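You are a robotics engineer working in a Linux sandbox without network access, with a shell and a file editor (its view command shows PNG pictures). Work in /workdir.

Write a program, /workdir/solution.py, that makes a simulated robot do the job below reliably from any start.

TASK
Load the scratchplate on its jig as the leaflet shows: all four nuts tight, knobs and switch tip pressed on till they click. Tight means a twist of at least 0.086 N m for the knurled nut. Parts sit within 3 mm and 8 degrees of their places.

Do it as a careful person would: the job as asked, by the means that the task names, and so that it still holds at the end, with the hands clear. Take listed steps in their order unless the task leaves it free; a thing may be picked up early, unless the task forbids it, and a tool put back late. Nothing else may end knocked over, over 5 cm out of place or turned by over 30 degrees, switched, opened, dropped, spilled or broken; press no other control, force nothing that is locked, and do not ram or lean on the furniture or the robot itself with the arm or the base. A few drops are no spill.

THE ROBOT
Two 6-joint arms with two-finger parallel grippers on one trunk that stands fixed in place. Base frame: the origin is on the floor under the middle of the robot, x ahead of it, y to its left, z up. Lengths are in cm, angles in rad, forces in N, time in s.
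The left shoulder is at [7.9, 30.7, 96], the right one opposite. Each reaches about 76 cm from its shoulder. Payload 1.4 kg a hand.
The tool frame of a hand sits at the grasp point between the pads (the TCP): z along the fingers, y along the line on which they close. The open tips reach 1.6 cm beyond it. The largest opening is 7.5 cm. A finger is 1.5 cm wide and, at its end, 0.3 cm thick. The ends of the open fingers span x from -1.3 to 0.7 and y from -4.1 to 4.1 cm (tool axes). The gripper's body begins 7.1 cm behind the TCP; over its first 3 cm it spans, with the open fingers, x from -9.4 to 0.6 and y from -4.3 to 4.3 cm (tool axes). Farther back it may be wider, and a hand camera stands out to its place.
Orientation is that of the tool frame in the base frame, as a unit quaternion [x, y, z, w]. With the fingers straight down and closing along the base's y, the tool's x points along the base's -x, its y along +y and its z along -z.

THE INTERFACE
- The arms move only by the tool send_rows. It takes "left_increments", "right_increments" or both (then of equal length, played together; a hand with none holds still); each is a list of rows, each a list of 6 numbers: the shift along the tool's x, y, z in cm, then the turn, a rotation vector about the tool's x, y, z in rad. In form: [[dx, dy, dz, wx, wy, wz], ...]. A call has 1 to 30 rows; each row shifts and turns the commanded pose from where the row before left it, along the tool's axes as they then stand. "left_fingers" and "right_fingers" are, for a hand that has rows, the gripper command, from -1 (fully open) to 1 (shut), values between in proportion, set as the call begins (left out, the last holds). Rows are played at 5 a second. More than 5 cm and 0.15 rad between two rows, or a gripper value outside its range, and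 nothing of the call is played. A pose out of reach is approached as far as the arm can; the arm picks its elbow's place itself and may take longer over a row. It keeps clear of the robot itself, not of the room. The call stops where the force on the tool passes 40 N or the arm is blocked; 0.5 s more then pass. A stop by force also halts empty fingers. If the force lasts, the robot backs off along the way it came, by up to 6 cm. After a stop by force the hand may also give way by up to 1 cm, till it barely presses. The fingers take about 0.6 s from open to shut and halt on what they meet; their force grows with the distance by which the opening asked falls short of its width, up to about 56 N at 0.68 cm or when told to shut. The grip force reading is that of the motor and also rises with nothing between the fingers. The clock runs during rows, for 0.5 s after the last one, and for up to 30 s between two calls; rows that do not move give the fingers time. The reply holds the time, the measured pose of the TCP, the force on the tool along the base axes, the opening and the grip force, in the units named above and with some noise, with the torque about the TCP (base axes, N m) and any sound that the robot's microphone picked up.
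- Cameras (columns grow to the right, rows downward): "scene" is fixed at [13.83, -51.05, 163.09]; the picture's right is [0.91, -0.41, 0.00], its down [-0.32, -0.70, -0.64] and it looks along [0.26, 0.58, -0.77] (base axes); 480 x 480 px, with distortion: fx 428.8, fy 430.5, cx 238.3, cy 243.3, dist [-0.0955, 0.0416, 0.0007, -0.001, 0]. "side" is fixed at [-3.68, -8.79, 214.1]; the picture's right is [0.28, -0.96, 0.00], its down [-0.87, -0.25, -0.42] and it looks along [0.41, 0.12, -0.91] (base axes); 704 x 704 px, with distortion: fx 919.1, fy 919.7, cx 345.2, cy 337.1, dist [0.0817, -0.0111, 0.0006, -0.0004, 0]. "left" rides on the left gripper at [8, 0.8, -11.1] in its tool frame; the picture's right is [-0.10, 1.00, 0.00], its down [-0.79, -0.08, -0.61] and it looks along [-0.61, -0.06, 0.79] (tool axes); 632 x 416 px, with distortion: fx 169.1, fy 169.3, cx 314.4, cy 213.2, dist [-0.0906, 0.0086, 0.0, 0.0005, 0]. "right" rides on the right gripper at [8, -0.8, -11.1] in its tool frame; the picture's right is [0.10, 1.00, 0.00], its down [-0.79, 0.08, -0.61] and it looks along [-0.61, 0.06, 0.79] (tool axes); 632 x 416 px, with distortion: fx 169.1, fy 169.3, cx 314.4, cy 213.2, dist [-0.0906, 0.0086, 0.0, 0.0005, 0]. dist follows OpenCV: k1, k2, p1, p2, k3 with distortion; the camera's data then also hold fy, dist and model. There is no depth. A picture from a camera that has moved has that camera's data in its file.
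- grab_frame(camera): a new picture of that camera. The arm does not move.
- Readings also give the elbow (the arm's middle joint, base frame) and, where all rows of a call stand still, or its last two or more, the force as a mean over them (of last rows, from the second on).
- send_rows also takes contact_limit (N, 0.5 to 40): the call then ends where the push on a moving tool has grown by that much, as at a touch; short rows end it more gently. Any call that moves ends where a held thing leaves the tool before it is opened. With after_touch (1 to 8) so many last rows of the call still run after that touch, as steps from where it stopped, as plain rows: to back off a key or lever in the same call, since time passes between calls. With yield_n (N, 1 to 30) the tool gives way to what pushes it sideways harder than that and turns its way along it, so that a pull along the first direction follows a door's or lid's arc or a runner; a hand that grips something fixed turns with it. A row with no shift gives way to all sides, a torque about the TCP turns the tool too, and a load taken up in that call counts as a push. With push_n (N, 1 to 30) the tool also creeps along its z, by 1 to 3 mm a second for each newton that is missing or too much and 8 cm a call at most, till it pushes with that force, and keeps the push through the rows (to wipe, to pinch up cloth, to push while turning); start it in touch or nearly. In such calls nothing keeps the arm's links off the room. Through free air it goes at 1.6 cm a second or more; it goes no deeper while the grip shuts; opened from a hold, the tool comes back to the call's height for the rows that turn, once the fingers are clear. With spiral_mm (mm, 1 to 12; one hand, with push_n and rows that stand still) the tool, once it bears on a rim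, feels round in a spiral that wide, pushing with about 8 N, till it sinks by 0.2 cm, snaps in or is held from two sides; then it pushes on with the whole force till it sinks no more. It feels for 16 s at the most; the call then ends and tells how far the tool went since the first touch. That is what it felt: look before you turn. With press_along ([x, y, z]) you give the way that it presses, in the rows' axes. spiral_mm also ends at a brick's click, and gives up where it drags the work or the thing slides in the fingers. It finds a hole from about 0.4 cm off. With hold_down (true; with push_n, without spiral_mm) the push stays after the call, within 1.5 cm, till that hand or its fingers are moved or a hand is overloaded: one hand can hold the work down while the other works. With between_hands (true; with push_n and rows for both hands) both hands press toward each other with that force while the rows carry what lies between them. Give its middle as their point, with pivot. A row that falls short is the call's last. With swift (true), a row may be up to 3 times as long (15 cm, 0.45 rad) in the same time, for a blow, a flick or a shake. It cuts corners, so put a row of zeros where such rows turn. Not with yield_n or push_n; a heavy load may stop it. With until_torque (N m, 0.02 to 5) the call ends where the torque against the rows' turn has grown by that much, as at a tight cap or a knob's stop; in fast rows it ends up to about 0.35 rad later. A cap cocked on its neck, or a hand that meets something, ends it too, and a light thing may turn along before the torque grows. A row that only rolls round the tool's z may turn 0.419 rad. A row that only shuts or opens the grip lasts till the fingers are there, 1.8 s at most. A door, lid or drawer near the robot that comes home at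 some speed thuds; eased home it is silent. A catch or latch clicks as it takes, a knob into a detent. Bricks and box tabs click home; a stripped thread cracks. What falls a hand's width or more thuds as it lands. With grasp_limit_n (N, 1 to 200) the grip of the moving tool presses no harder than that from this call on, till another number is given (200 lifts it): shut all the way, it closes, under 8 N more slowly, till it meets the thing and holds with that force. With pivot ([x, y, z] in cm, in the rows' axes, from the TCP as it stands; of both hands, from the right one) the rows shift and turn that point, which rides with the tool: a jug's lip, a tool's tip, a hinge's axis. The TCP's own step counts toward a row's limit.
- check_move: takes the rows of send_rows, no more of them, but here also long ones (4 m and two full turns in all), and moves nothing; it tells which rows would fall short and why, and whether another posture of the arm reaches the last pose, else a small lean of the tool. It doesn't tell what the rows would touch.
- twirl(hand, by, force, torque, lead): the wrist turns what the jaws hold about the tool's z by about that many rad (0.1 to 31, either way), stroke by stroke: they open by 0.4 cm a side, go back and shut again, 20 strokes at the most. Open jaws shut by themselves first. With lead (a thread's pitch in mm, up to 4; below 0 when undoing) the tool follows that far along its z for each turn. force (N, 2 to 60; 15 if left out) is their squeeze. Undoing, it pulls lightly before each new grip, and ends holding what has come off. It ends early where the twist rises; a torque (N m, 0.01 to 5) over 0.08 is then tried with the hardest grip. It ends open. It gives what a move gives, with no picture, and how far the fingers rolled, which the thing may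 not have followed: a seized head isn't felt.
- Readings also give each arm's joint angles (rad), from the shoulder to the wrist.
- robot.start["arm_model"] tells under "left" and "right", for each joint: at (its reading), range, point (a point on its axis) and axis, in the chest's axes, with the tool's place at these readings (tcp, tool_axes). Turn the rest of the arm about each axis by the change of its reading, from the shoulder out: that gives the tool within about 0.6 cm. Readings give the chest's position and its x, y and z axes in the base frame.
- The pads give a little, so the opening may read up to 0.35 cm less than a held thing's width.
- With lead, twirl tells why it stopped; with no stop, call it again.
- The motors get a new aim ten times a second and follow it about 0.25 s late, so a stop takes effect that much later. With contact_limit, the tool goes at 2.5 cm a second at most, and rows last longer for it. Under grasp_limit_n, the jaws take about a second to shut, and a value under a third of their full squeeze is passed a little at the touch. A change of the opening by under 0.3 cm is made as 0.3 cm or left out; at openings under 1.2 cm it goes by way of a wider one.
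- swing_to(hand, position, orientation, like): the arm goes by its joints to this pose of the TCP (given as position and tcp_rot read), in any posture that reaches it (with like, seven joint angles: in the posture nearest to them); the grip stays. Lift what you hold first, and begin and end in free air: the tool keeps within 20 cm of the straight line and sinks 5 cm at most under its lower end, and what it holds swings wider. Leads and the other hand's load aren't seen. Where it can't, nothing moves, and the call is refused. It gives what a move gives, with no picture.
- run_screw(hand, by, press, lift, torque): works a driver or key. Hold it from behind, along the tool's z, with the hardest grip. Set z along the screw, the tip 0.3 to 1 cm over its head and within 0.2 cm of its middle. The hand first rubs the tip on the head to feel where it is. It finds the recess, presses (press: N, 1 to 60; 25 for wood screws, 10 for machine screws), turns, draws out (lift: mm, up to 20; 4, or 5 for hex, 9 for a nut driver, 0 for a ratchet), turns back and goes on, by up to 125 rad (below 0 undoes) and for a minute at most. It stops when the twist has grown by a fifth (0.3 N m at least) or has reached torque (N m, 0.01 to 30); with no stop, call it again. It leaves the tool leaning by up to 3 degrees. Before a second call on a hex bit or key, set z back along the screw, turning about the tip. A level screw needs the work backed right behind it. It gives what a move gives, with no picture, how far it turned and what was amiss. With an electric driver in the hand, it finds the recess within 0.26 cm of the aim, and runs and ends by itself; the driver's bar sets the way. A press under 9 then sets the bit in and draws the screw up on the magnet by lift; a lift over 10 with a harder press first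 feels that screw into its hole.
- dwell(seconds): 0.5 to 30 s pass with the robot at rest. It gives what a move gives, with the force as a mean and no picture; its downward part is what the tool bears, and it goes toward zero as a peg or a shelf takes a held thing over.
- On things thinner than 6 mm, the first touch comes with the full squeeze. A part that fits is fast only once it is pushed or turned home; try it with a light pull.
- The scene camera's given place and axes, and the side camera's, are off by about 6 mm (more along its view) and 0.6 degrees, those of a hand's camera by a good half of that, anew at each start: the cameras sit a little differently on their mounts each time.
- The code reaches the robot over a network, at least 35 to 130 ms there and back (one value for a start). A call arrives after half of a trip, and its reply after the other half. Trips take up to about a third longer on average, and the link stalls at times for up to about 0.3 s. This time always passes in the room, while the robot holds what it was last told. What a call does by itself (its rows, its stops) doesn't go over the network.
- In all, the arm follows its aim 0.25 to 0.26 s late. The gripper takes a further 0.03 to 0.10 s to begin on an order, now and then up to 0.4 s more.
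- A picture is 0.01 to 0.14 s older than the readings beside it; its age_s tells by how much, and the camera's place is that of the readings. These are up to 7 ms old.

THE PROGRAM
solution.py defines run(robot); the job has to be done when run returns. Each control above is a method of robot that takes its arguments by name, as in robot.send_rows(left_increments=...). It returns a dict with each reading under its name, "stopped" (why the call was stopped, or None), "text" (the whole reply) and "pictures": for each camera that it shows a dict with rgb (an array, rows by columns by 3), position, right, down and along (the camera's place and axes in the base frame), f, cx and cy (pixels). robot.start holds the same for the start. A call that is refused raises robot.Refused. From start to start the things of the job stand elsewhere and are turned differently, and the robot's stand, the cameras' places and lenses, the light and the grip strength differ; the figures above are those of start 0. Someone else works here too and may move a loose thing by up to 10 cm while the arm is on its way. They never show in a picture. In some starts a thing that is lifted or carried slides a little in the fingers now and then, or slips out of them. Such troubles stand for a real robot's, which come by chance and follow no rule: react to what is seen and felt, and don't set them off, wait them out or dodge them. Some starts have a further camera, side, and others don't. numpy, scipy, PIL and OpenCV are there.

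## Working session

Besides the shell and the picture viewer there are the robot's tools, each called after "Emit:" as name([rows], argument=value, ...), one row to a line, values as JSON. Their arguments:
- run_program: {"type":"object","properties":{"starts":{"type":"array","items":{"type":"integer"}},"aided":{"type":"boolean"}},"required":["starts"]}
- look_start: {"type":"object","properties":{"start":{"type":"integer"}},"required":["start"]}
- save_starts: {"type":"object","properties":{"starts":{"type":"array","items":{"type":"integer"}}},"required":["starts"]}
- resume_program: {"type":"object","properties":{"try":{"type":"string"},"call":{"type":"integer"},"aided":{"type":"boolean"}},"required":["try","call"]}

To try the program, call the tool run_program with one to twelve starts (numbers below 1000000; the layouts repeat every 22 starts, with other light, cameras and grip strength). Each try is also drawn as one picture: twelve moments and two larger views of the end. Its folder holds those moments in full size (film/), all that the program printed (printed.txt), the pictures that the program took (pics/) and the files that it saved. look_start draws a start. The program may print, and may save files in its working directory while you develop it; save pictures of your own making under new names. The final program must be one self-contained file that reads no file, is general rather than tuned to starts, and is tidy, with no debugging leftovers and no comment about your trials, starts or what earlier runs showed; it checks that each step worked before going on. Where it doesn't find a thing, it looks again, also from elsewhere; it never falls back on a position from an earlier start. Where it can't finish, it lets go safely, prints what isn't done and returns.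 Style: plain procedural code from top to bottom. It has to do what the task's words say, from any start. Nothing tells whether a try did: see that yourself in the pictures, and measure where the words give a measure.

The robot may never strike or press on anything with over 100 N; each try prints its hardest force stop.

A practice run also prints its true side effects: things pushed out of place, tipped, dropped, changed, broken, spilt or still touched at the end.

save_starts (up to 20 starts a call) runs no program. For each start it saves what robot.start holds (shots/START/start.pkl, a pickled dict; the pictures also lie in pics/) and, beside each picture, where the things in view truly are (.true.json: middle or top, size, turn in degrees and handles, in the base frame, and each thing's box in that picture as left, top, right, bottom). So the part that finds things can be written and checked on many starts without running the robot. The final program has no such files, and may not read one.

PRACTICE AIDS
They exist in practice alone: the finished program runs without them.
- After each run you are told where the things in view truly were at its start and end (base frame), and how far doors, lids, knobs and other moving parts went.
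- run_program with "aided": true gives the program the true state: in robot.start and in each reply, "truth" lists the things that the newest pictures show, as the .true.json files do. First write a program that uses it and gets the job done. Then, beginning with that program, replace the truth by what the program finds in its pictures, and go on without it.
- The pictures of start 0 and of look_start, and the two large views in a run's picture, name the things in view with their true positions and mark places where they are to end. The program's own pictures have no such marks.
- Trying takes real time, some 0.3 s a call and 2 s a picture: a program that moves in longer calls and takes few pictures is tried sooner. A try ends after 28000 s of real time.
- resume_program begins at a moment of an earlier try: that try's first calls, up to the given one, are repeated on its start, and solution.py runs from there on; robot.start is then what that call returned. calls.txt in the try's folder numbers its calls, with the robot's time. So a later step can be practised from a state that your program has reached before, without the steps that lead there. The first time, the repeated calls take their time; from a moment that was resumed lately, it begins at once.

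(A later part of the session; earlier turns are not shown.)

```bash
cd /workdir && cat src/a_core.py src/b_see.py
```

```text
"""Load a scratchplate on its jig with two soft arms and their hand cameras.

Lengths are in cm. Poses are 4 x 4 matrices. The bench frame has its origin on
the bench top under the middle of the jig, x toward the pickup slots, y to the
left, z up. Each arm calibrates itself against the jig from its own pictures.
"""
import cv2
import numpy as np
from scipy.spatial import ConvexHull
from scipy.spatial.transform import Rotation

rad = np.radians
SIDE = {"left": 1, "right": -1}
BENCH_HEIGHT = 74.0
JIG_TOP = 2.6
FULL_OPENING = 7.5
TIP_CORNER = np.array([0.6, 0.0, 1.6])
FOREARM = np.hypot(24.5, 6.0)
FOREARM_ANGLE = np.arctan2(6.0, 24.5)

state = {}


class Trouble(Exception):
    """A step did not work out."""


class Dropped(Trouble):
    """The held part has left the fingers."""


def note(*words):
    print(*words)


# ---------------------------------------------------------------- geometry

def turn(axis, angle):
    """Pose that turns about one axis; angle may be an array."""
    angle = np.asarray(angle, float)
    pose = np.zeros(angle.shape + (4, 4))
    i, j = (axis + 1) % 3, (axis + 2) % 3
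    pose[..., 3, 3] = pose[..., axis, axis] = 1
    pose[..., i, i] = pose[..., j, j] = np.cos(angle)
    pose[..., j, i] = np.sin(angle)
    pose[..., i, j] = -np.sin(angle)
    return pose


def shift(x, y=None, z=0.0):
    """Pose that shifts by three numbers, by a vector or by an array of vectors."""
    way = np.asarray(x, float) if y is None else np.stack(np.broadcast_arrays(x, y, z), -1)
    pose = np.zeros(way.shape[:-1] + (4, 4)) + np.eye(4)
    pose[..., :3, 3] = way
    return pose


def flat(x, y, yaw, z=0.0):
    return shift(x, y, z) @ turn(2, yaw)


def to_pose(six):
    pose = shift(six[:3])
    pose[:3, :3] = cv2.Rodrigues(np.array(six[3:6], float))[0]
    return pose


def to_six(pose):
    return np.concatenate([pose[..., :3, 3], Rotation.from_matrix(pose[..., :3, :3]).as_rotvec()], -1)


def inv(pose):
    return np.linalg.inv(pose)


def apply(pose, points):
    """Points moved by a pose, or one point moved by an array of poses."""
    if pose.ndim > 2:
        return pose[..., :3, :3] @ np.asarray(points, float) + pose[..., :3, 3]
    return np.asarray(points, float) @ pose[:3, :3].T + pose[:3, 3]


def wrap(angle, period=2 * np.pi):
    return (angle + period / 2) % period - period / 2


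def yaw_of(pose):
    return np.arctan2(pose[..., 1, 0], pose[..., 0, 0])


def norm(vector):
    return float(np.linalg.norm(vector))


def jacobian(function, x, step=1e-5):
    value = function(x)
    return value, np.stack([(function(x + step * e) - value) / step for e in np.eye(len(x))], -1)


DOWN = turn(1, np.pi).round()


def hand_pose(corner, heading, lean, bank=0.0):
    """Tool pose with the fingers' lower corner at a point, leaning out along a heading."""
    return shift(corner) @ turn(2, heading) @ turn(1, -lean) @ turn(0, bank) @ DOWN @ shift(-TIP_CORNER)


def hand_angles(pose):
    heading, pitch, bank = Rotation.from_matrix((pose @ DOWN)[:3, :3]).as_euler("ZYX")
    return np.array([heading, -pitch, bank])


def corner_of(pose):
    return apply(pose, TIP_CORNER)


# -------------------------------------------------------------- kinematics

LINKS = [(shift(0, 0, 0), 2, 0.0), (shift(2, 0, 0), 1, 0.0), (shift(0, 0, 26.4), 1, -np.pi / 2),
         (shift(24.5, 0, 6), 1, -np.pi / 2), (shift(0, 0, -7.4), 0, 0.0), (shift(0, 0, 0), 2, 0.0)]
WRIST = np.array([-4.4, 0, -16.63])
FLANGE = shift(WRIST) @ DOWN
CAMERA_MOUNT = {"left": to_pose([8.054, 0.787, -11.067, -0.4963, -0.5480, 1.6015]),
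                "right": to_pose([8.035, -0.799, -11.053, -0.5338, -0.4840, 1.4154])}

# Arm errors: base (6), joint offsets (6), sag of the pitch joints (3), tool (6).
ERROR_SPREAD = np.array([1.5, 1.5, 1.0, 0.006, 0.006, 0.02, 0.015, 0.015, 0.015, 0.035, 0.035, 0.035,
                         0.01, 0.01, 0.01, 0.1, 0.1, 0.1, 0.005, 0.005, 0.005])


def forward(hand, joints):
    pose = shift(6, 30 * SIDE[hand], 96)
    for i, (link, axis, zero) in enumerate(LINKS):
        pose = pose @ link @ turn(axis, joints[..., i] + zero)
    return pose @ FLANGE


def inverse(hand, pose):
    """Joint angles for read poses, and by how much the arm is too short for them."""
    x, y, z = np.moveaxis(apply(pose, WRIST) - [6, 30 * SIDE[hand], 96], -1, 0)
    azimuth = np.arctan2(y, x)
    local = turn(2, -azimuth) @ pose
    swing = np.arcsin(np.clip(local[..., 1, 2], -1, 1))
    pitch = np.arctan2(local[..., 0, 2], -local[..., 2, 2])
    roll = yaw_of(turn(0, -swing) @ turn(1, pitch) @ local @ DOWN)
    out, up = np.hypot(x, y) - 2 - 7.4 * np.sin(pitch), z + 7.4 * np.cos(pitch)
    span = np.hypot(out, up)
    bend = np.arccos(np.clip((span ** 2 - 26.4 ** 2 - FOREARM ** 2) / (2 * 26.4 * FOREARM), -1, 1))
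    shoulder = np.pi / 2 - np.arctan2(up, out) - np.arctan2(FOREARM * np.sin(bend), 26.4 + FOREARM * np.cos(bend))
    elbow = bend + FOREARM_ANGLE
    return np.stack([azimuth, shoulder, elbow, np.pi - shoulder - elbow - pitch, swing, roll], -1), span - 26.4 - FOREARM


def correction(hand, joints, errors):
    """What lies between the read tool pose and the true one, in the tool frame."""
    pitches = np.cumsum(joints[..., 1:4], -1)
    hand_load = np.sin(pitches[..., 2])
    forearm_load = np.sin(pitches[..., 1] - FOREARM_ANGLE) + 0.35 * hand_load
    bent = joints + errors[6:12]
    bent[..., 1:4] += errors[12:15] * np.stack(
        [np.sin(pitches[..., 0]) + 0.6 * forearm_load, forearm_load, hand_load], -1)
    return inv(forward(hand, joints)) @ forward(hand, bent) @ to_pose(errors[15:21])


def true_pose(hand, read):
    """Bench pose of the tool for a read pose."""
    arm = state[hand]
    base = inv(state["bench"] @ to_pose(arm["errors"][:6]))
    return base @ read @ correction(hand, inverse(hand, read)[0], arm["errors"]) @ arm["drift"]


def read_pose(hand, pose):
    """The pose that the arm has to read for the tool to be at a bench pose."""
    arm = state[hand]
    wanted = read = state["bench"] @ to_pose(arm["errors"][:6]) @ pose @ inv(arm["drift"])
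    for _ in range(3):
        read = wanted @ inv(correction(hand, inverse(hand, read)[0], arm["errors"]))
    return read


def slack(hand, read):
    """Room left to the nearest limit of the arm, in rad; below zero is out of reach."""
    joints, short = inverse(hand, read)
    _, shoulder, elbow, pitch, swing, roll = np.moveaxis(joints, -1, 0)
    return np.min([elbow - 0.52 - 0.05 * np.maximum(short, 0), 2.85 - elbow, shoulder + 0.7, 1.50 - abs(pitch),
                   1.45 - abs(swing), 2.03 - abs(roll)], 0)


def reach(hand, pose):
    return slack(hand, read_pose(hand, pose))


def calibrate(hand):
    """Fit the arm's errors to all camera poses that were measured against the jig."""
    arm = state[hand]
    sights = arm["sights"][:12] + arm["sights"][12:][-60:]
    reads, cameras, weights = (np.array(column) for column in zip(*sights))
    joints = np.array([inverse(hand, read)[0] for read in reads])
    seen = inv(cameras)

    def misses(errors):
        tool = inv(state["bench"] @ to_pose(errors[:6])) @ reads @ correction(hand, joints, errors)
        return np.einsum("nij,nj->ni", weights, to_six(seen @ tool @ arm["mount"]))

    for _ in range(3):
        miss, slope = jacobian(misses, arm["errors"])
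        trust = 1 / np.sqrt(1 + (miss ** 2).sum(1) / 20) if len(sights) > 3 else np.ones(len(sights))
        rows = (slope * trust[:, None, None]).reshape(-1, len(ERROR_SPREAD))
        arm["errors"] = arm["errors"] - np.linalg.solve(
            rows.T @ rows + np.diag(ERROR_SPREAD ** -2),
            rows.T @ (miss * trust[:, None]).ravel() + arm["errors"] / ERROR_SPREAD ** 2)


# ------------------------------------------------------------------ motion

SHAKE = np.array([0.004, 0.004, -0.007, 0.008, 0.009, 0.009])
LEAD_LIMIT = np.array([2.0, 2.0, 2.0, 0.08, 0.08, 0.08])
STIFFNESS = np.array([32000, 32000, 32000, 4000, 4000, 4000])  # of the joints, in N cm per rad


def reading(hand, name):
    return state["reply"][hand + "_" + name]


def measured(hand):
    pose = shift(reading(hand, "position"))
    pose[:3, :3] = Rotation.from_quat(reading(hand, "tcp_rot")).as_matrix()
    return pose


def where(hand):
    """Bench pose of the tool, by the readings."""
    return true_pose(hand, measured(hand))


def play(hand, reads, opening=None, **options):
    """Send the tool through a list of read poses; False if it was stopped."""
    arm = state[hand]
    if opening is not None:
        options[hand + "_fingers"] = float(np.clip(1 - 2 * opening / FULL_OPENING, -1, 1))
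    for first in range(0, len(reads), 30):
        rows = []
        for read in reads[first:first + 30]:
            rows.append(to_six(inv(arm["command"]) @ read).tolist())
            arm["command"] = read
        state["reply"] = state["robot"].send_rows(**{hand + "_increments": rows}, **options)
        state["heard"] += [line for line in state["reply"]["text"].split("\n") if "heard" in line]
        if state["reply"]["stopped"] or "out of reach" in state["reply"]["text"]:
            arm.update(command=measured(hand), aim=where(hand), doubt=9.0)
            if arm["held"] and "left the tool" in state["reply"]["text"]:
                raise Dropped(hand)
            return False
    return True


def between(start, end, step):
    """Tool poses from one to another, the fingertips going straight."""
    a, b = corner_of(start), corner_of(end)
    angles, change = hand_angles(start), wrap(hand_angles(end) - hand_angles(start))
    count = int(np.ceil(max(norm(b - a) / step, norm(change) / 0.12, 1)))
    shares = np.arange(1, count + 1)[:, None] / count
    return list(hand_pose(a + (b - a) * shares, *(angles + change * shares).T))


def fine_steps(hand, start, reads):
    """The same path with no row longer than the robot allows, and slower where the arm is nearly stretched."""
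    path = []
    for read in reads:
        six, elbows = to_six(inv(start) @ read), inverse(hand, np.array([start, read]))[0][:, 2]
        bending = abs(elbows[1] - elbows[0]) / np.interp(elbows.min(), (0.6, 1.3), (0.03, 0.15))
        count = int(np.ceil(max(norm(six[:3]) / 4.5, norm(six[3:]) / 0.145, bending, 1)))
        path += [start @ to_pose(six * k / count) for k in range(1, count)] + [read]
        start = read
    return path


def shaken(hand, read, count=6, size=0.8):
    """A dying shake of all joints, which frees them from their friction."""
    joints = inverse(hand, read)[0]
    rest = inv(forward(hand, joints)) @ read
    return [forward(hand, joints + SHAKE * share * (-1) ** k) @ rest
            for k, share in enumerate(np.linspace(size, 0.15, count))] + [read]


def commands(hand, poses):
    """What the arm has to be told for the tool to come to rest at bench poses."""
    arm = state[hand]
    reads = read_pose(hand, np.array(poses))
    if slack(hand, reads).min() < min(-0.12, slack(hand, arm["command"]) - 0.05):
        raise Trouble("a pose is out of reach")
    return shift(arm["lead"][:3]) @ reads @ to_pose([0, 0, 0, *arm["lead"][3:]])


def move(hand, *poses, step=3.0, wait=0, shake=0, rest=0, **options):
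    """Move through bench poses. step is the way per row; wait, shake and rest are rows before and after."""
    arm = state[hand]
    path, last = [], arm["aim"]
    for pose in poses:
        path += between(last, pose, step)
        last = pose
    reads = fine_steps(hand, arm["command"], commands(hand, path))
    way = norm(corner_of(last) - corner_of(arm["aim"])) + 10 * norm(wrap(hand_angles(last) - hand_angles(arm["aim"])))
    if shake:
        reads += shaken(hand, reads[-1], shake)
    arm.update(aim=last, hurried=not shake and rest < 3 and way > 1, doubt=arm["doubt"] + 0.03 + (way / 8) ** 2)
    return play(hand, [arm["command"]] * wait + reads + reads[-1:] * rest, **options)


def give(hand, read):
    """How the joints give way to one newton from below at the fingertips, and by how much these then rise."""
    levers = jacobian(lambda joints: corner_of(forward(hand, joints))[2], inverse(hand, read)[0])[1]
    return levers / STIFFNESS, levers @ (levers / STIFFNESS)


def glide(hand, poses, depths=0.0, shake=0.8):
    """Go through bench poses, one a row, with the joints kept loose.

    With a depth the tool is sent that far beyond the pose, in the way that makes the soft arm press straight down."""
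    arm = state[hand]
    reads = commands(hand, poses)
    joints, (bending, rise) = inverse(hand, reads)[0], give(hand, reads[-1])
    reads = reads @ inv(forward(hand, joints)) @ forward(hand, joints - np.outer(depths, bending) / rise)
    loose = [shaken(hand, read, 1, shake * (-1) ** k)[0] for k, read in enumerate(reads)]
    arm["aim"], arm["hurried"] = poses[-1], False
    return play(hand, fine_steps(hand, arm["command"], loose + shaken(hand, reads[-1], 3, 0.7 * shake)))


def lag(hand):
    """By how much the tool falls short of its aim: a shift in base axes and a turn in its own."""
    wanted, got = read_pose(hand, state[hand]["aim"]), measured(hand)
    return np.concatenate([wanted[:3, 3] - got[:3, 3], to_six(inv(got) @ wanted)[3:]])


def learn(hand):
    """Add the lag of a tool in free air to the lead of its commands. Each move ends with some scatter, so average."""
    arm = state[hand]
    gain = arm["doubt"] / (arm["doubt"] + 1)
    arm["lead"] = np.clip(arm["lead"] + gain * lag(hand), -LEAD_LIMIT, LEAD_LIMIT)
    arm["doubt"] = gain


def settle(hand, *poses, within=0.1, tries=3, **options):
    """Move through poses in free air, and try the last one again till the readings agree with it."""
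    for _ in range(tries):
        if not move(hand, *poses, shake=4, **options):
            return False
        miss = lag(hand)
        learn(hand)
        if norm(miss[:3] * [1, 1, 0.6]) < within and norm(miss[3:]) < within / 6:
            break
        poses, options = poses[-1:], {}
    return True


def fingers(hand, opening, force=200.0, rows=3):
    """Set the opening; at zero the fingers shut with the given force. Returns the opening read."""
    play(hand, [state[hand]["command"]] * rows, opening, grasp_limit_n=float(force))
    return reading(hand, "gripper_width")


def begin(robot):
    state.clear()
    state.update(robot=robot, reply=robot.start, heard=[], bench=shift(0, 0, BENCH_HEIGHT), parts=[], wall=np.inf,
                 ground=0.0)
    for hand in SIDE:
        state[hand] = dict(errors=np.zeros(len(ERROR_SPREAD)), drift=np.eye(4), command=measured(hand), lead=np.zeros(6),
                           doubt=9.0, mount=CAMERA_MOUNT[hand], sights=[], finger_edges=[], hurried=False, held=None, parked=False)
        state[hand]["aim"] = where(hand)


# ---------------------------------------------------------------- pictures

EDGE_BLEED = 0.2


def project(view, points):
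    """Pixels of points given in the camera's frame."""
    k1, k2, p1, p2 = view["dist"][:4]
    depth = np.maximum(points[..., 2], 1e-3)
    x, y = points[..., 0] / depth, points[..., 1] / depth
< truncated lines 381-418 >
...pness."""
    steps = np.arange(-span - 1, span + 1.01, 0.5)
    profile = sample(image, spots[:, None] + steps[None, :, None] * normals[:, None])
    fall, steps = profile[:, :-2] - profile[:, 2:], steps[1:-1]
    best = np.clip(np.argmax(fall * np.exp(-0.3 * (steps / span) ** 2), 1), 1, len(steps) - 2)
    before, peak, after = (fall[np.arange(len(best)), best + k] for k in (-1, 0, 1))
    offset = steps[best] + 0.5 * np.clip(0.5 * (before - after) / np.minimum(before - 2 * peak + after, -1e-6), -1, 1)
    return spots + offset[:, None] * normals, np.where(abs(offset) < span, peak, 0)


def edge_normals(view, pose, points, along, outward):
    """Pixels of edge points and the picture's normals there, pointing the outward way."""
    spots = project(view, apply(pose, points))
    tangent = project(view, apply(pose, points + 0.01 * along)) - spots
    normals = tangent[:, ::-1] * [1, -1] / (np.linalg.norm(tangent, axis=1, keepdims=True) + 1e-12)
    side = ((project(view, apply(pose, points + 0.01 * outward)) - spots) * normals).sum(1)
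    return spots, normals * np.sign(side)[:, None]


# ------------------------------------------------------------- own fingers

FINGER_EDGES = [((-0.49, 0.0, 1.57), (-1.88, 0.0, -0.03), 8, (0, -1, 0)),
                ((-1.88, 0.0, -0.03), (-5.13, 0.24, -3.59), 6, (0, -1, 0)),
                ((0.64, 0.28, 1.6), (0.64, 0.76, -1.16), 8, (0, 1, 0)),
                ((0.64, 0.76, -1.16), (0.66, 2.28, -4.84), 16, (0, 1, 0)),
                ((0.6, 0.0, 1.58), (-0.49, 0.0, 1.57), 2, (0, -1, 0)),
                ((0.6, 0.1, 1.59), (0.63, 0.18, 1.59), 1, (0, 0, 1))]
FINGER_BLOCKS = [[(0.62, 0, 1.6), (0.62, 0.28, 1.6), (-0.5, 0, 1.6), (0.64, 0.76, -1.16), (0.64, 0, -1.16),
                  (-2.9, 0.07, -1.16)],
                 [(0.64, 0.76, -1.16), (0.64, 0, -1.16), (-2.9, 0.07, -1.16), (0.66, 2.3, -4.84),
                  (0.66, 2.6, -6.7), (-7.5, 0.3, -6.0), (-7.5, 2.6, -7.0)]]
BODY_BLOCKS = [[(x, y, z) for x, z in ((0.7, -6.6), (-9.4, -7), (0.9, -10.4)) for y in (-4.9, 4.9)],
               [(x, y, z) for x in (-7.5, -1.0) for y in (-3.0, 3.0) for z in (-10, -15)]]


def on_finger(points, side, opening):
    return np.asarray(points, float) * [1, side, 1] + [0, side * opening / 2, 0]


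def fit_mount(hand, view, opening):
    """Refine where the camera sits on the hand from the outline of the empty fingers."""
    arm = state[hand]
    points, along, outward = [], [], []
    for side in (1, -1):
        for start, end, count, way in FINGER_EDGES:
            start, end = on_finger([start, end], side, opening)
            for share in (np.arange(count) + 0.8) / (count + 0.6):
                points.append(start + share * (end - start))
                along.append(end - start)
                outward.append(np.multiply(way, [1, side, 1]))
    points, along, outward = np.array(points), np.array(along), np.array(outward)
    grey = view["soft"].mean(2)
    spread = np.array([0.25, 0.25, 0.35, 0.004, 0.004, 0.004])
    offset = to_six(inv(CAMERA_MOUNT[hand]) @ arm["mount"])
    for span in (3, 2) if len(arm["finger_edges"]) > 2 else (10, 7, 5, 3, 2):
        spots, normals = edge_normals(view, inv(arm["mount"]), points, along, outward)
        found, steep = find_edges(-grey, spots, normals, span)
        good = (steep > 5) & (sample(grey, found - 1.6 * normals) < 80)
        edges = arm["finger_edges"] + [(points[good], found[good], normals[good])]
        known, seen, ways = (np.vstack(column) for column in zip(*edges))

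        def misses(six):
            spots = project(view, apply(inv(CAMERA_MOUNT[hand] @ to_pose(six)), known))
            return ((spots - seen) * ways).sum(1) - EDGE_BLEED

        for _ in range(3):
            miss, slope = jacobian(misses, offset)
            weight = 4 / (1 + (miss / max(0.3, span / 5)) ** 2) / np.sqrt(len(edges))
            offset = offset - np.linalg.solve(slope.T @ (weight[:, None] * slope) + np.diag(spread ** -2),
                                              slope.T @ (weight * miss) + offset / spread ** 2)
        arm["mount"] = CAMERA_MOUNT[hand] @ to_pose(offset)
    arm["finger_edges"] = edges


def hand_mask(hand, view, opening):
    """Pixels that the hand itself covers."""
    mask = np.zeros(view["rgb"].shape[:2], np.uint8)
    blocks = [on_finger(block, side, opening) for block in FINGER_BLOCKS for side in (1, -1)] + BODY_BLOCKS
    for block in blocks:
        spots = project(view, apply(inv(state[hand]["mount"]), block))
        cv2.fillConvexPoly(mask, cv2.convexHull(np.round(spots * 16).astype(np.int32)), 1, shift=4)
    return cv2.dilate(mask, np.ones((3, 3), np.uint8))


# ----------------------------------------------------------------- the jig

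SLOTS = [(2.5, 7.6), (2.5, 2.0), (2.5, -3.6)]
STUDS = [(-4.8, 4.8), (-4.8, 0.0), (-4.8, -4.8), (-3.6, -9.5)]


def oblong(length, width, radius=0.0, middle=(0, 0), count=5):
    """Outline of a rectangle with round corners, anticlockwise."""
    outline = []
    for k, (sx, sy) in enumerate(((1, 1), (-1, 1), (-1, -1), (1, -1))):
        for angle in (k + np.linspace(0, 1, count if radius else 1)) * np.pi / 2:
            point = (sx * (length / 2 - radius) + radius * np.cos(angle), sy * (width / 2 - radius) + radius * np.sin(angle))
            if not outline or min(norm(np.subtract(point, outline[i])) for i in (0, -1)) > 1e-6:
                outline.append(point)
    return np.array(outline) + middle


def disc(diameter, middle=(0, 0), count=24):
    angles = np.arange(count) * 2 * np.pi / count
    return np.c_[np.cos(angles), np.sin(angles)] * diameter / 2 + middle


def pot_pocket(middle):
    angles = np.linspace(-1.78, 1.78, 15)
    return np.vstack([np.c_[np.cos(angles), np.sin(angles)] * 1.235, [(-1.945, 0.845), (-1.945, -0.845)]]) + middle


JIG_OUTLINE = oblong(18.0, 26.6, 0.86)
POCKETS = ([oblong(8.44, 2.49, 1.245, slot, 7) for slot in SLOTS]
           + [oblong(1.7, 1.9, 0, STUDS[0]), pot_pocket(STUDS[1]), pot_pocket(STUDS[2]), oblong(2.48, 1.99, 0, STUDS[3])])


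def edge_points(outline, height, spacing, sign=1):
    """Points, tangents and outward normals along an anticlockwise outline."""
    rows = []
    for start, end in zip(outline, np.roll(outline, -1, 0)):
        length = norm(end - start)
        dx, dy = (end - start) / length
        count = max(1, int(round(length / spacing)))
        for share in (np.arange(count) + 0.75) / (count + 0.5):
            rows.append([[*(start + share * (end - start)), height], [dx, dy, 0], [sign * dy, -sign * dx, 0]])
    return np.array(rows)


JIG_EDGES = np.vstack([edge_points(JIG_OUTLINE, JIG_TOP, 0.55)]
                      + [edge_points(pocket, JIG_TOP, 0.45, -1) for pocket in POCKETS])


def track_jig(view, pose, spans, spread, edges=JIG_EDGES):
    """Camera pose from the jig's edges: the pose, its information matrix, the edges that agree and that show."""
    points, along, outward = edges.transpose(1, 0, 2)
    red, warmth = view["soft"][..., 0].copy(), view["soft"][..., 0] - view["soft"][..., 2]
    hidden = cv2.dilate(view["hidden"], np.ones((5, 5), np.uint8))
    offset = np.zeros(6)
    for span in spans:
        into = inv(pose @ to_pose(offset))
        spots, normals = edge_normals(view, into, points, along, outward)
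        found, steep = find_edges(red, spots, normals, span)
        inside = sample(red, found - 2 * normals)
        usable = (apply(into, points)[:, 2] > 1) & in_frame(view, spots) & (sample(hidden, spots, cv2.INTER_NEAREST) == 0)
        good = usable & (steep > 6) & (sample(warmth, found - 2 * normals) > 0.27 * inside)
        if good.sum() < 25:
            return pose, np.zeros((6, 6)), 0, int(usable.sum())

        def misses(six):
            spots = project(view, apply(inv(pose @ to_pose(six)), points[good]))
            return ((spots - found[good]) * normals[good]).sum(1) + EDGE_BLEED

        for _ in range(3):
            miss, slope = jacobian(misses, offset)
            weight = 4 / (1 + (miss / max(0.3, span / 6)) ** 2)
            information = slope.T @ (weight[:, None] * slope)
            offset = offset - np.linalg.solve(information + np.diag(spread ** -2),
                                              slope.T @ (weight * miss) + offset / spread ** 2)
    return pose @ to_pose(offset), information, int((abs(miss) < 0.7).sum()), int(usable.sum())


def catch_jig(view, pose, edges=JIG_EDGES):
    """Like track_jig, but from a camera pose that may be several degrees off."""
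    points, _, outward = edges.transpose(1, 0, 2)
    soft = cv2.GaussianBlur(view["soft"], (0, 0), 1.4)
    woodiness = np.clip(soft[..., 0] - soft[..., 2], 0, None) * soft[..., 0]
    sides = np.stack([apply(inv(pose), points + k * outward) for k in (-0.5, 0.5)])
    scores = []
    for a in np.linspace(-0.16, 0.16, 19):
        for b in np.linspace(-0.16, 0.16, 19):
            for c in (-0.08, 0.0, 0.08):
                values = sample(woodiness, project(view, apply(to_pose([0, 0, 0, a, b, c]), sides)), cv2.INTER_LINEAR)
                scores.append(((values[0] - values[1]).sum(), (a, b, c)))
    spread = np.array([3, 3, 3, 0.2, 0.2, 0.2])
    fits = [track_jig(view, pose @ inv(to_pose([0, 0, 0, *angles])), (12, 8, 6, 4, 3, 2, 2), spread, edges)
            for _, angles in sorted(scores, reverse=True)[:4]]
    return max(fits, key=lambda fit: fit[2])


def look(hand, steady=True):
    """A picture of a hand's camera, with its bench pose and that of the tool. steady: the hand touches nothing."""
    arm = state[hand]
    if arm["hurried"]:
        state["reply"], arm["hurried"] = state["robot"].dwell(seconds=0.5), False
    view = make_view(state["robot"].grab_frame(camera=hand)["pictures"][hand])
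    view["hand"], view["opening"] = hand, reading(hand, "gripper_width")
    if arm["held"] is None and view["opening"] > 4.5 and len(arm["finger_edges"]) < 10:
        fit_mount(hand, view, view["opening"])
    view["mount"], view["hidden"] = arm["mount"], hand_mask(hand, view, view["opening"])
    view["read"] = view["given"] @ inv(CAMERA_MOUNT[hand])
    view["read"][:3, 3] = reading(hand, "position")
    arm["drift"] = np.eye(4)
    view["pose"] = true_pose(hand, view["read"]) @ arm["mount"]
    locate(view, steady)
    return view


def locate(view, steady):
    """Correct a view's pose by the jig, where that shows, and teach the arm from it."""
    hand, arm = view["hand"], state[view["hand"]]
    carry(hand, view["pose"] @ inv(arm["mount"]))
    shown = np.ones(len(JIG_EDGES), bool)
    for planes in solids(state["parts"]):
        shown &= ~behind(JIG_EDGES[:, 0], view["pose"][:3, 3], planes, -0.15)
    if len(arm["sights"]) < 3:
        pose, information, agreeing, usable = catch_jig(view, view["pose"], JIG_EDGES[shown])
    else:
        spread = np.array([0.1, 0.1, 0.08, 0.004, 0.004, 0.004]) * max(1, 20 / len(arm["sights"]))
        pose, information, agreeing, usable = track_jig(view, view["pose"], (5, 3, 2, 2), spread, JIG_EDGES[shown])
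    view["fixed"], view["agree"] = agreeing > max(40 if arm["sights"] else 90, 0.65 * usable), (agreeing, usable)
    if view["fixed"]:
        view["pose"] = pose
        if steady:
            cover = inv(information + np.eye(6)) + np.diag(np.array([0.05, 0.05, 0.05, 0.0015, 0.0015, 0.0015]) ** 2)
            arm["sights"].append((view["read"], pose, np.linalg.cholesky(inv(cover)).T))
            calibrate(hand)
        arm["drift"] = inv(true_pose(hand, view["read"])) @ pose @ inv(arm["mount"])
    view["tool"] = view["pose"] @ inv(arm["mount"])
    carry(hand, view["tool"])


def from_above(view, height, xs, ys):
    """The picture laid out on a level plane, rows along x, and where it is valid."""
    grid = np.stack([*np.meshgrid(xs, ys, indexing="ij"), np.full((len(xs), len(ys)), height)], -1)
    points = apply(inv(view["pose"]), grid)
    spots = project(view, points)
    valid = (points[..., 2] > 1) & in_frame(view, spots, 1) & (sample(view["hidden"], spots, cv2.INTER_NEAREST) == 0)
    return sample(view["soft"], spots, cv2.INTER_LINEAR), valid


def jig_guesses(view):
    """Scored places (x, y, yaw) where the view shows something like the jig."""
    cell = 0.5
    xs, ys = np.arange(5, 105, cell), np.arange(-70, 90, cell)
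    image, valid = from_above(view, JIG_TOP, xs, ys)
    wood = ((image[..., 0] > 1.45 * image[..., 2]) & (image[..., 0] > 1.03 * image[..., 1])
            & (image[..., 1] > 0.68 * image[..., 0]) & (image[..., 0] > 100))
    evidence = np.where(valid, np.where(wood, 1.0, -1.0), 0).astype(np.float32)
    guesses = []
    for yaw in np.arange(-np.pi, np.pi, rad(6)):
        stencil = np.zeros((81, 81), np.float32)
        for outlines, value in (([oblong(22, 30.6, 2)], -1.2), ([JIG_OUTLINE], 1), (POCKETS, -3)):
            for outline in outlines:
                spots = outline @ turn(2, yaw)[:2, :2].T / cell + 40
                cv2.fillConvexPoly(stencil, np.round(spots[:, ::-1] * 16).astype(np.int32), value, shift=4)
        scores = cv2.filter2D(evidence, -1, stencil - 0.15 * (stencil > 0), borderType=cv2.BORDER_CONSTANT)
        i, j = np.unravel_index(np.argmax(scores), scores.shape)
        guesses.append((float(scores[i, j]), xs[i], ys[j], yaw))
    return sorted(guesses, reverse=True)[:2]


def set_bench(pose):
    aims = {hand: read_pose(hand, state[hand]["aim"]) for hand in SIDE}
    state["bench"] = pose
    for hand in SIDE:
        state[hand]["aim"] = true_pose(hand, aims[hand])


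def find_jig():
    """Set the bench frame: guess from all cameras, confirm with the left hand's."""
    robot, level = state["robot"], shift(0, 0, BENCH_HEIGHT)
    fixed = [name for name in robot.start["pictures"] if name not in SIDE]
    for corner, heading in (((40, 26, 19), 0.0), ((34, 20, 20), -0.35), ((32, 28, 20), 0.45), ((46, 18, 20), -0.2)):
        set_bench(level)
        move("left", hand_pose(corner, heading, 0.35), rest=3)
        views = [make_view(robot.grab_frame(camera=name)["pictures"][name]) for name in fixed]
        view = make_view(robot.grab_frame(camera="left")["pictures"]["left"])
        fit_mount("left", view, reading("left", "gripper_width"))
        view["hidden"] = hand_mask("left", view, reading("left", "gripper_width"))
        for _, x, y, yaw in sorted(sum((jig_guesses(one) for one in views + [view]), []), reverse=True):
            bench = level @ flat(x, y, yaw)
            pose, _, agreeing, usable = catch_jig(view, inv(bench) @ view["given"])
            if agreeing > max(150, 0.55 * usable):
                for one in views:
                    seen, _, count, _ = track_jig(one, inv(bench) @ one["given"], (4, 3, 2, 2),
                                                  np.array([1, 1, 1, 0.03, 0.03, 0.05]))
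                    if count > 200:
                        found = one["given"] @ inv(seen)
                        bench = level @ flat(found[0, 3], found[1, 3], yaw_of(found))
                set_bench(bench)
                return
    raise Trouble("the jig was not found")
```

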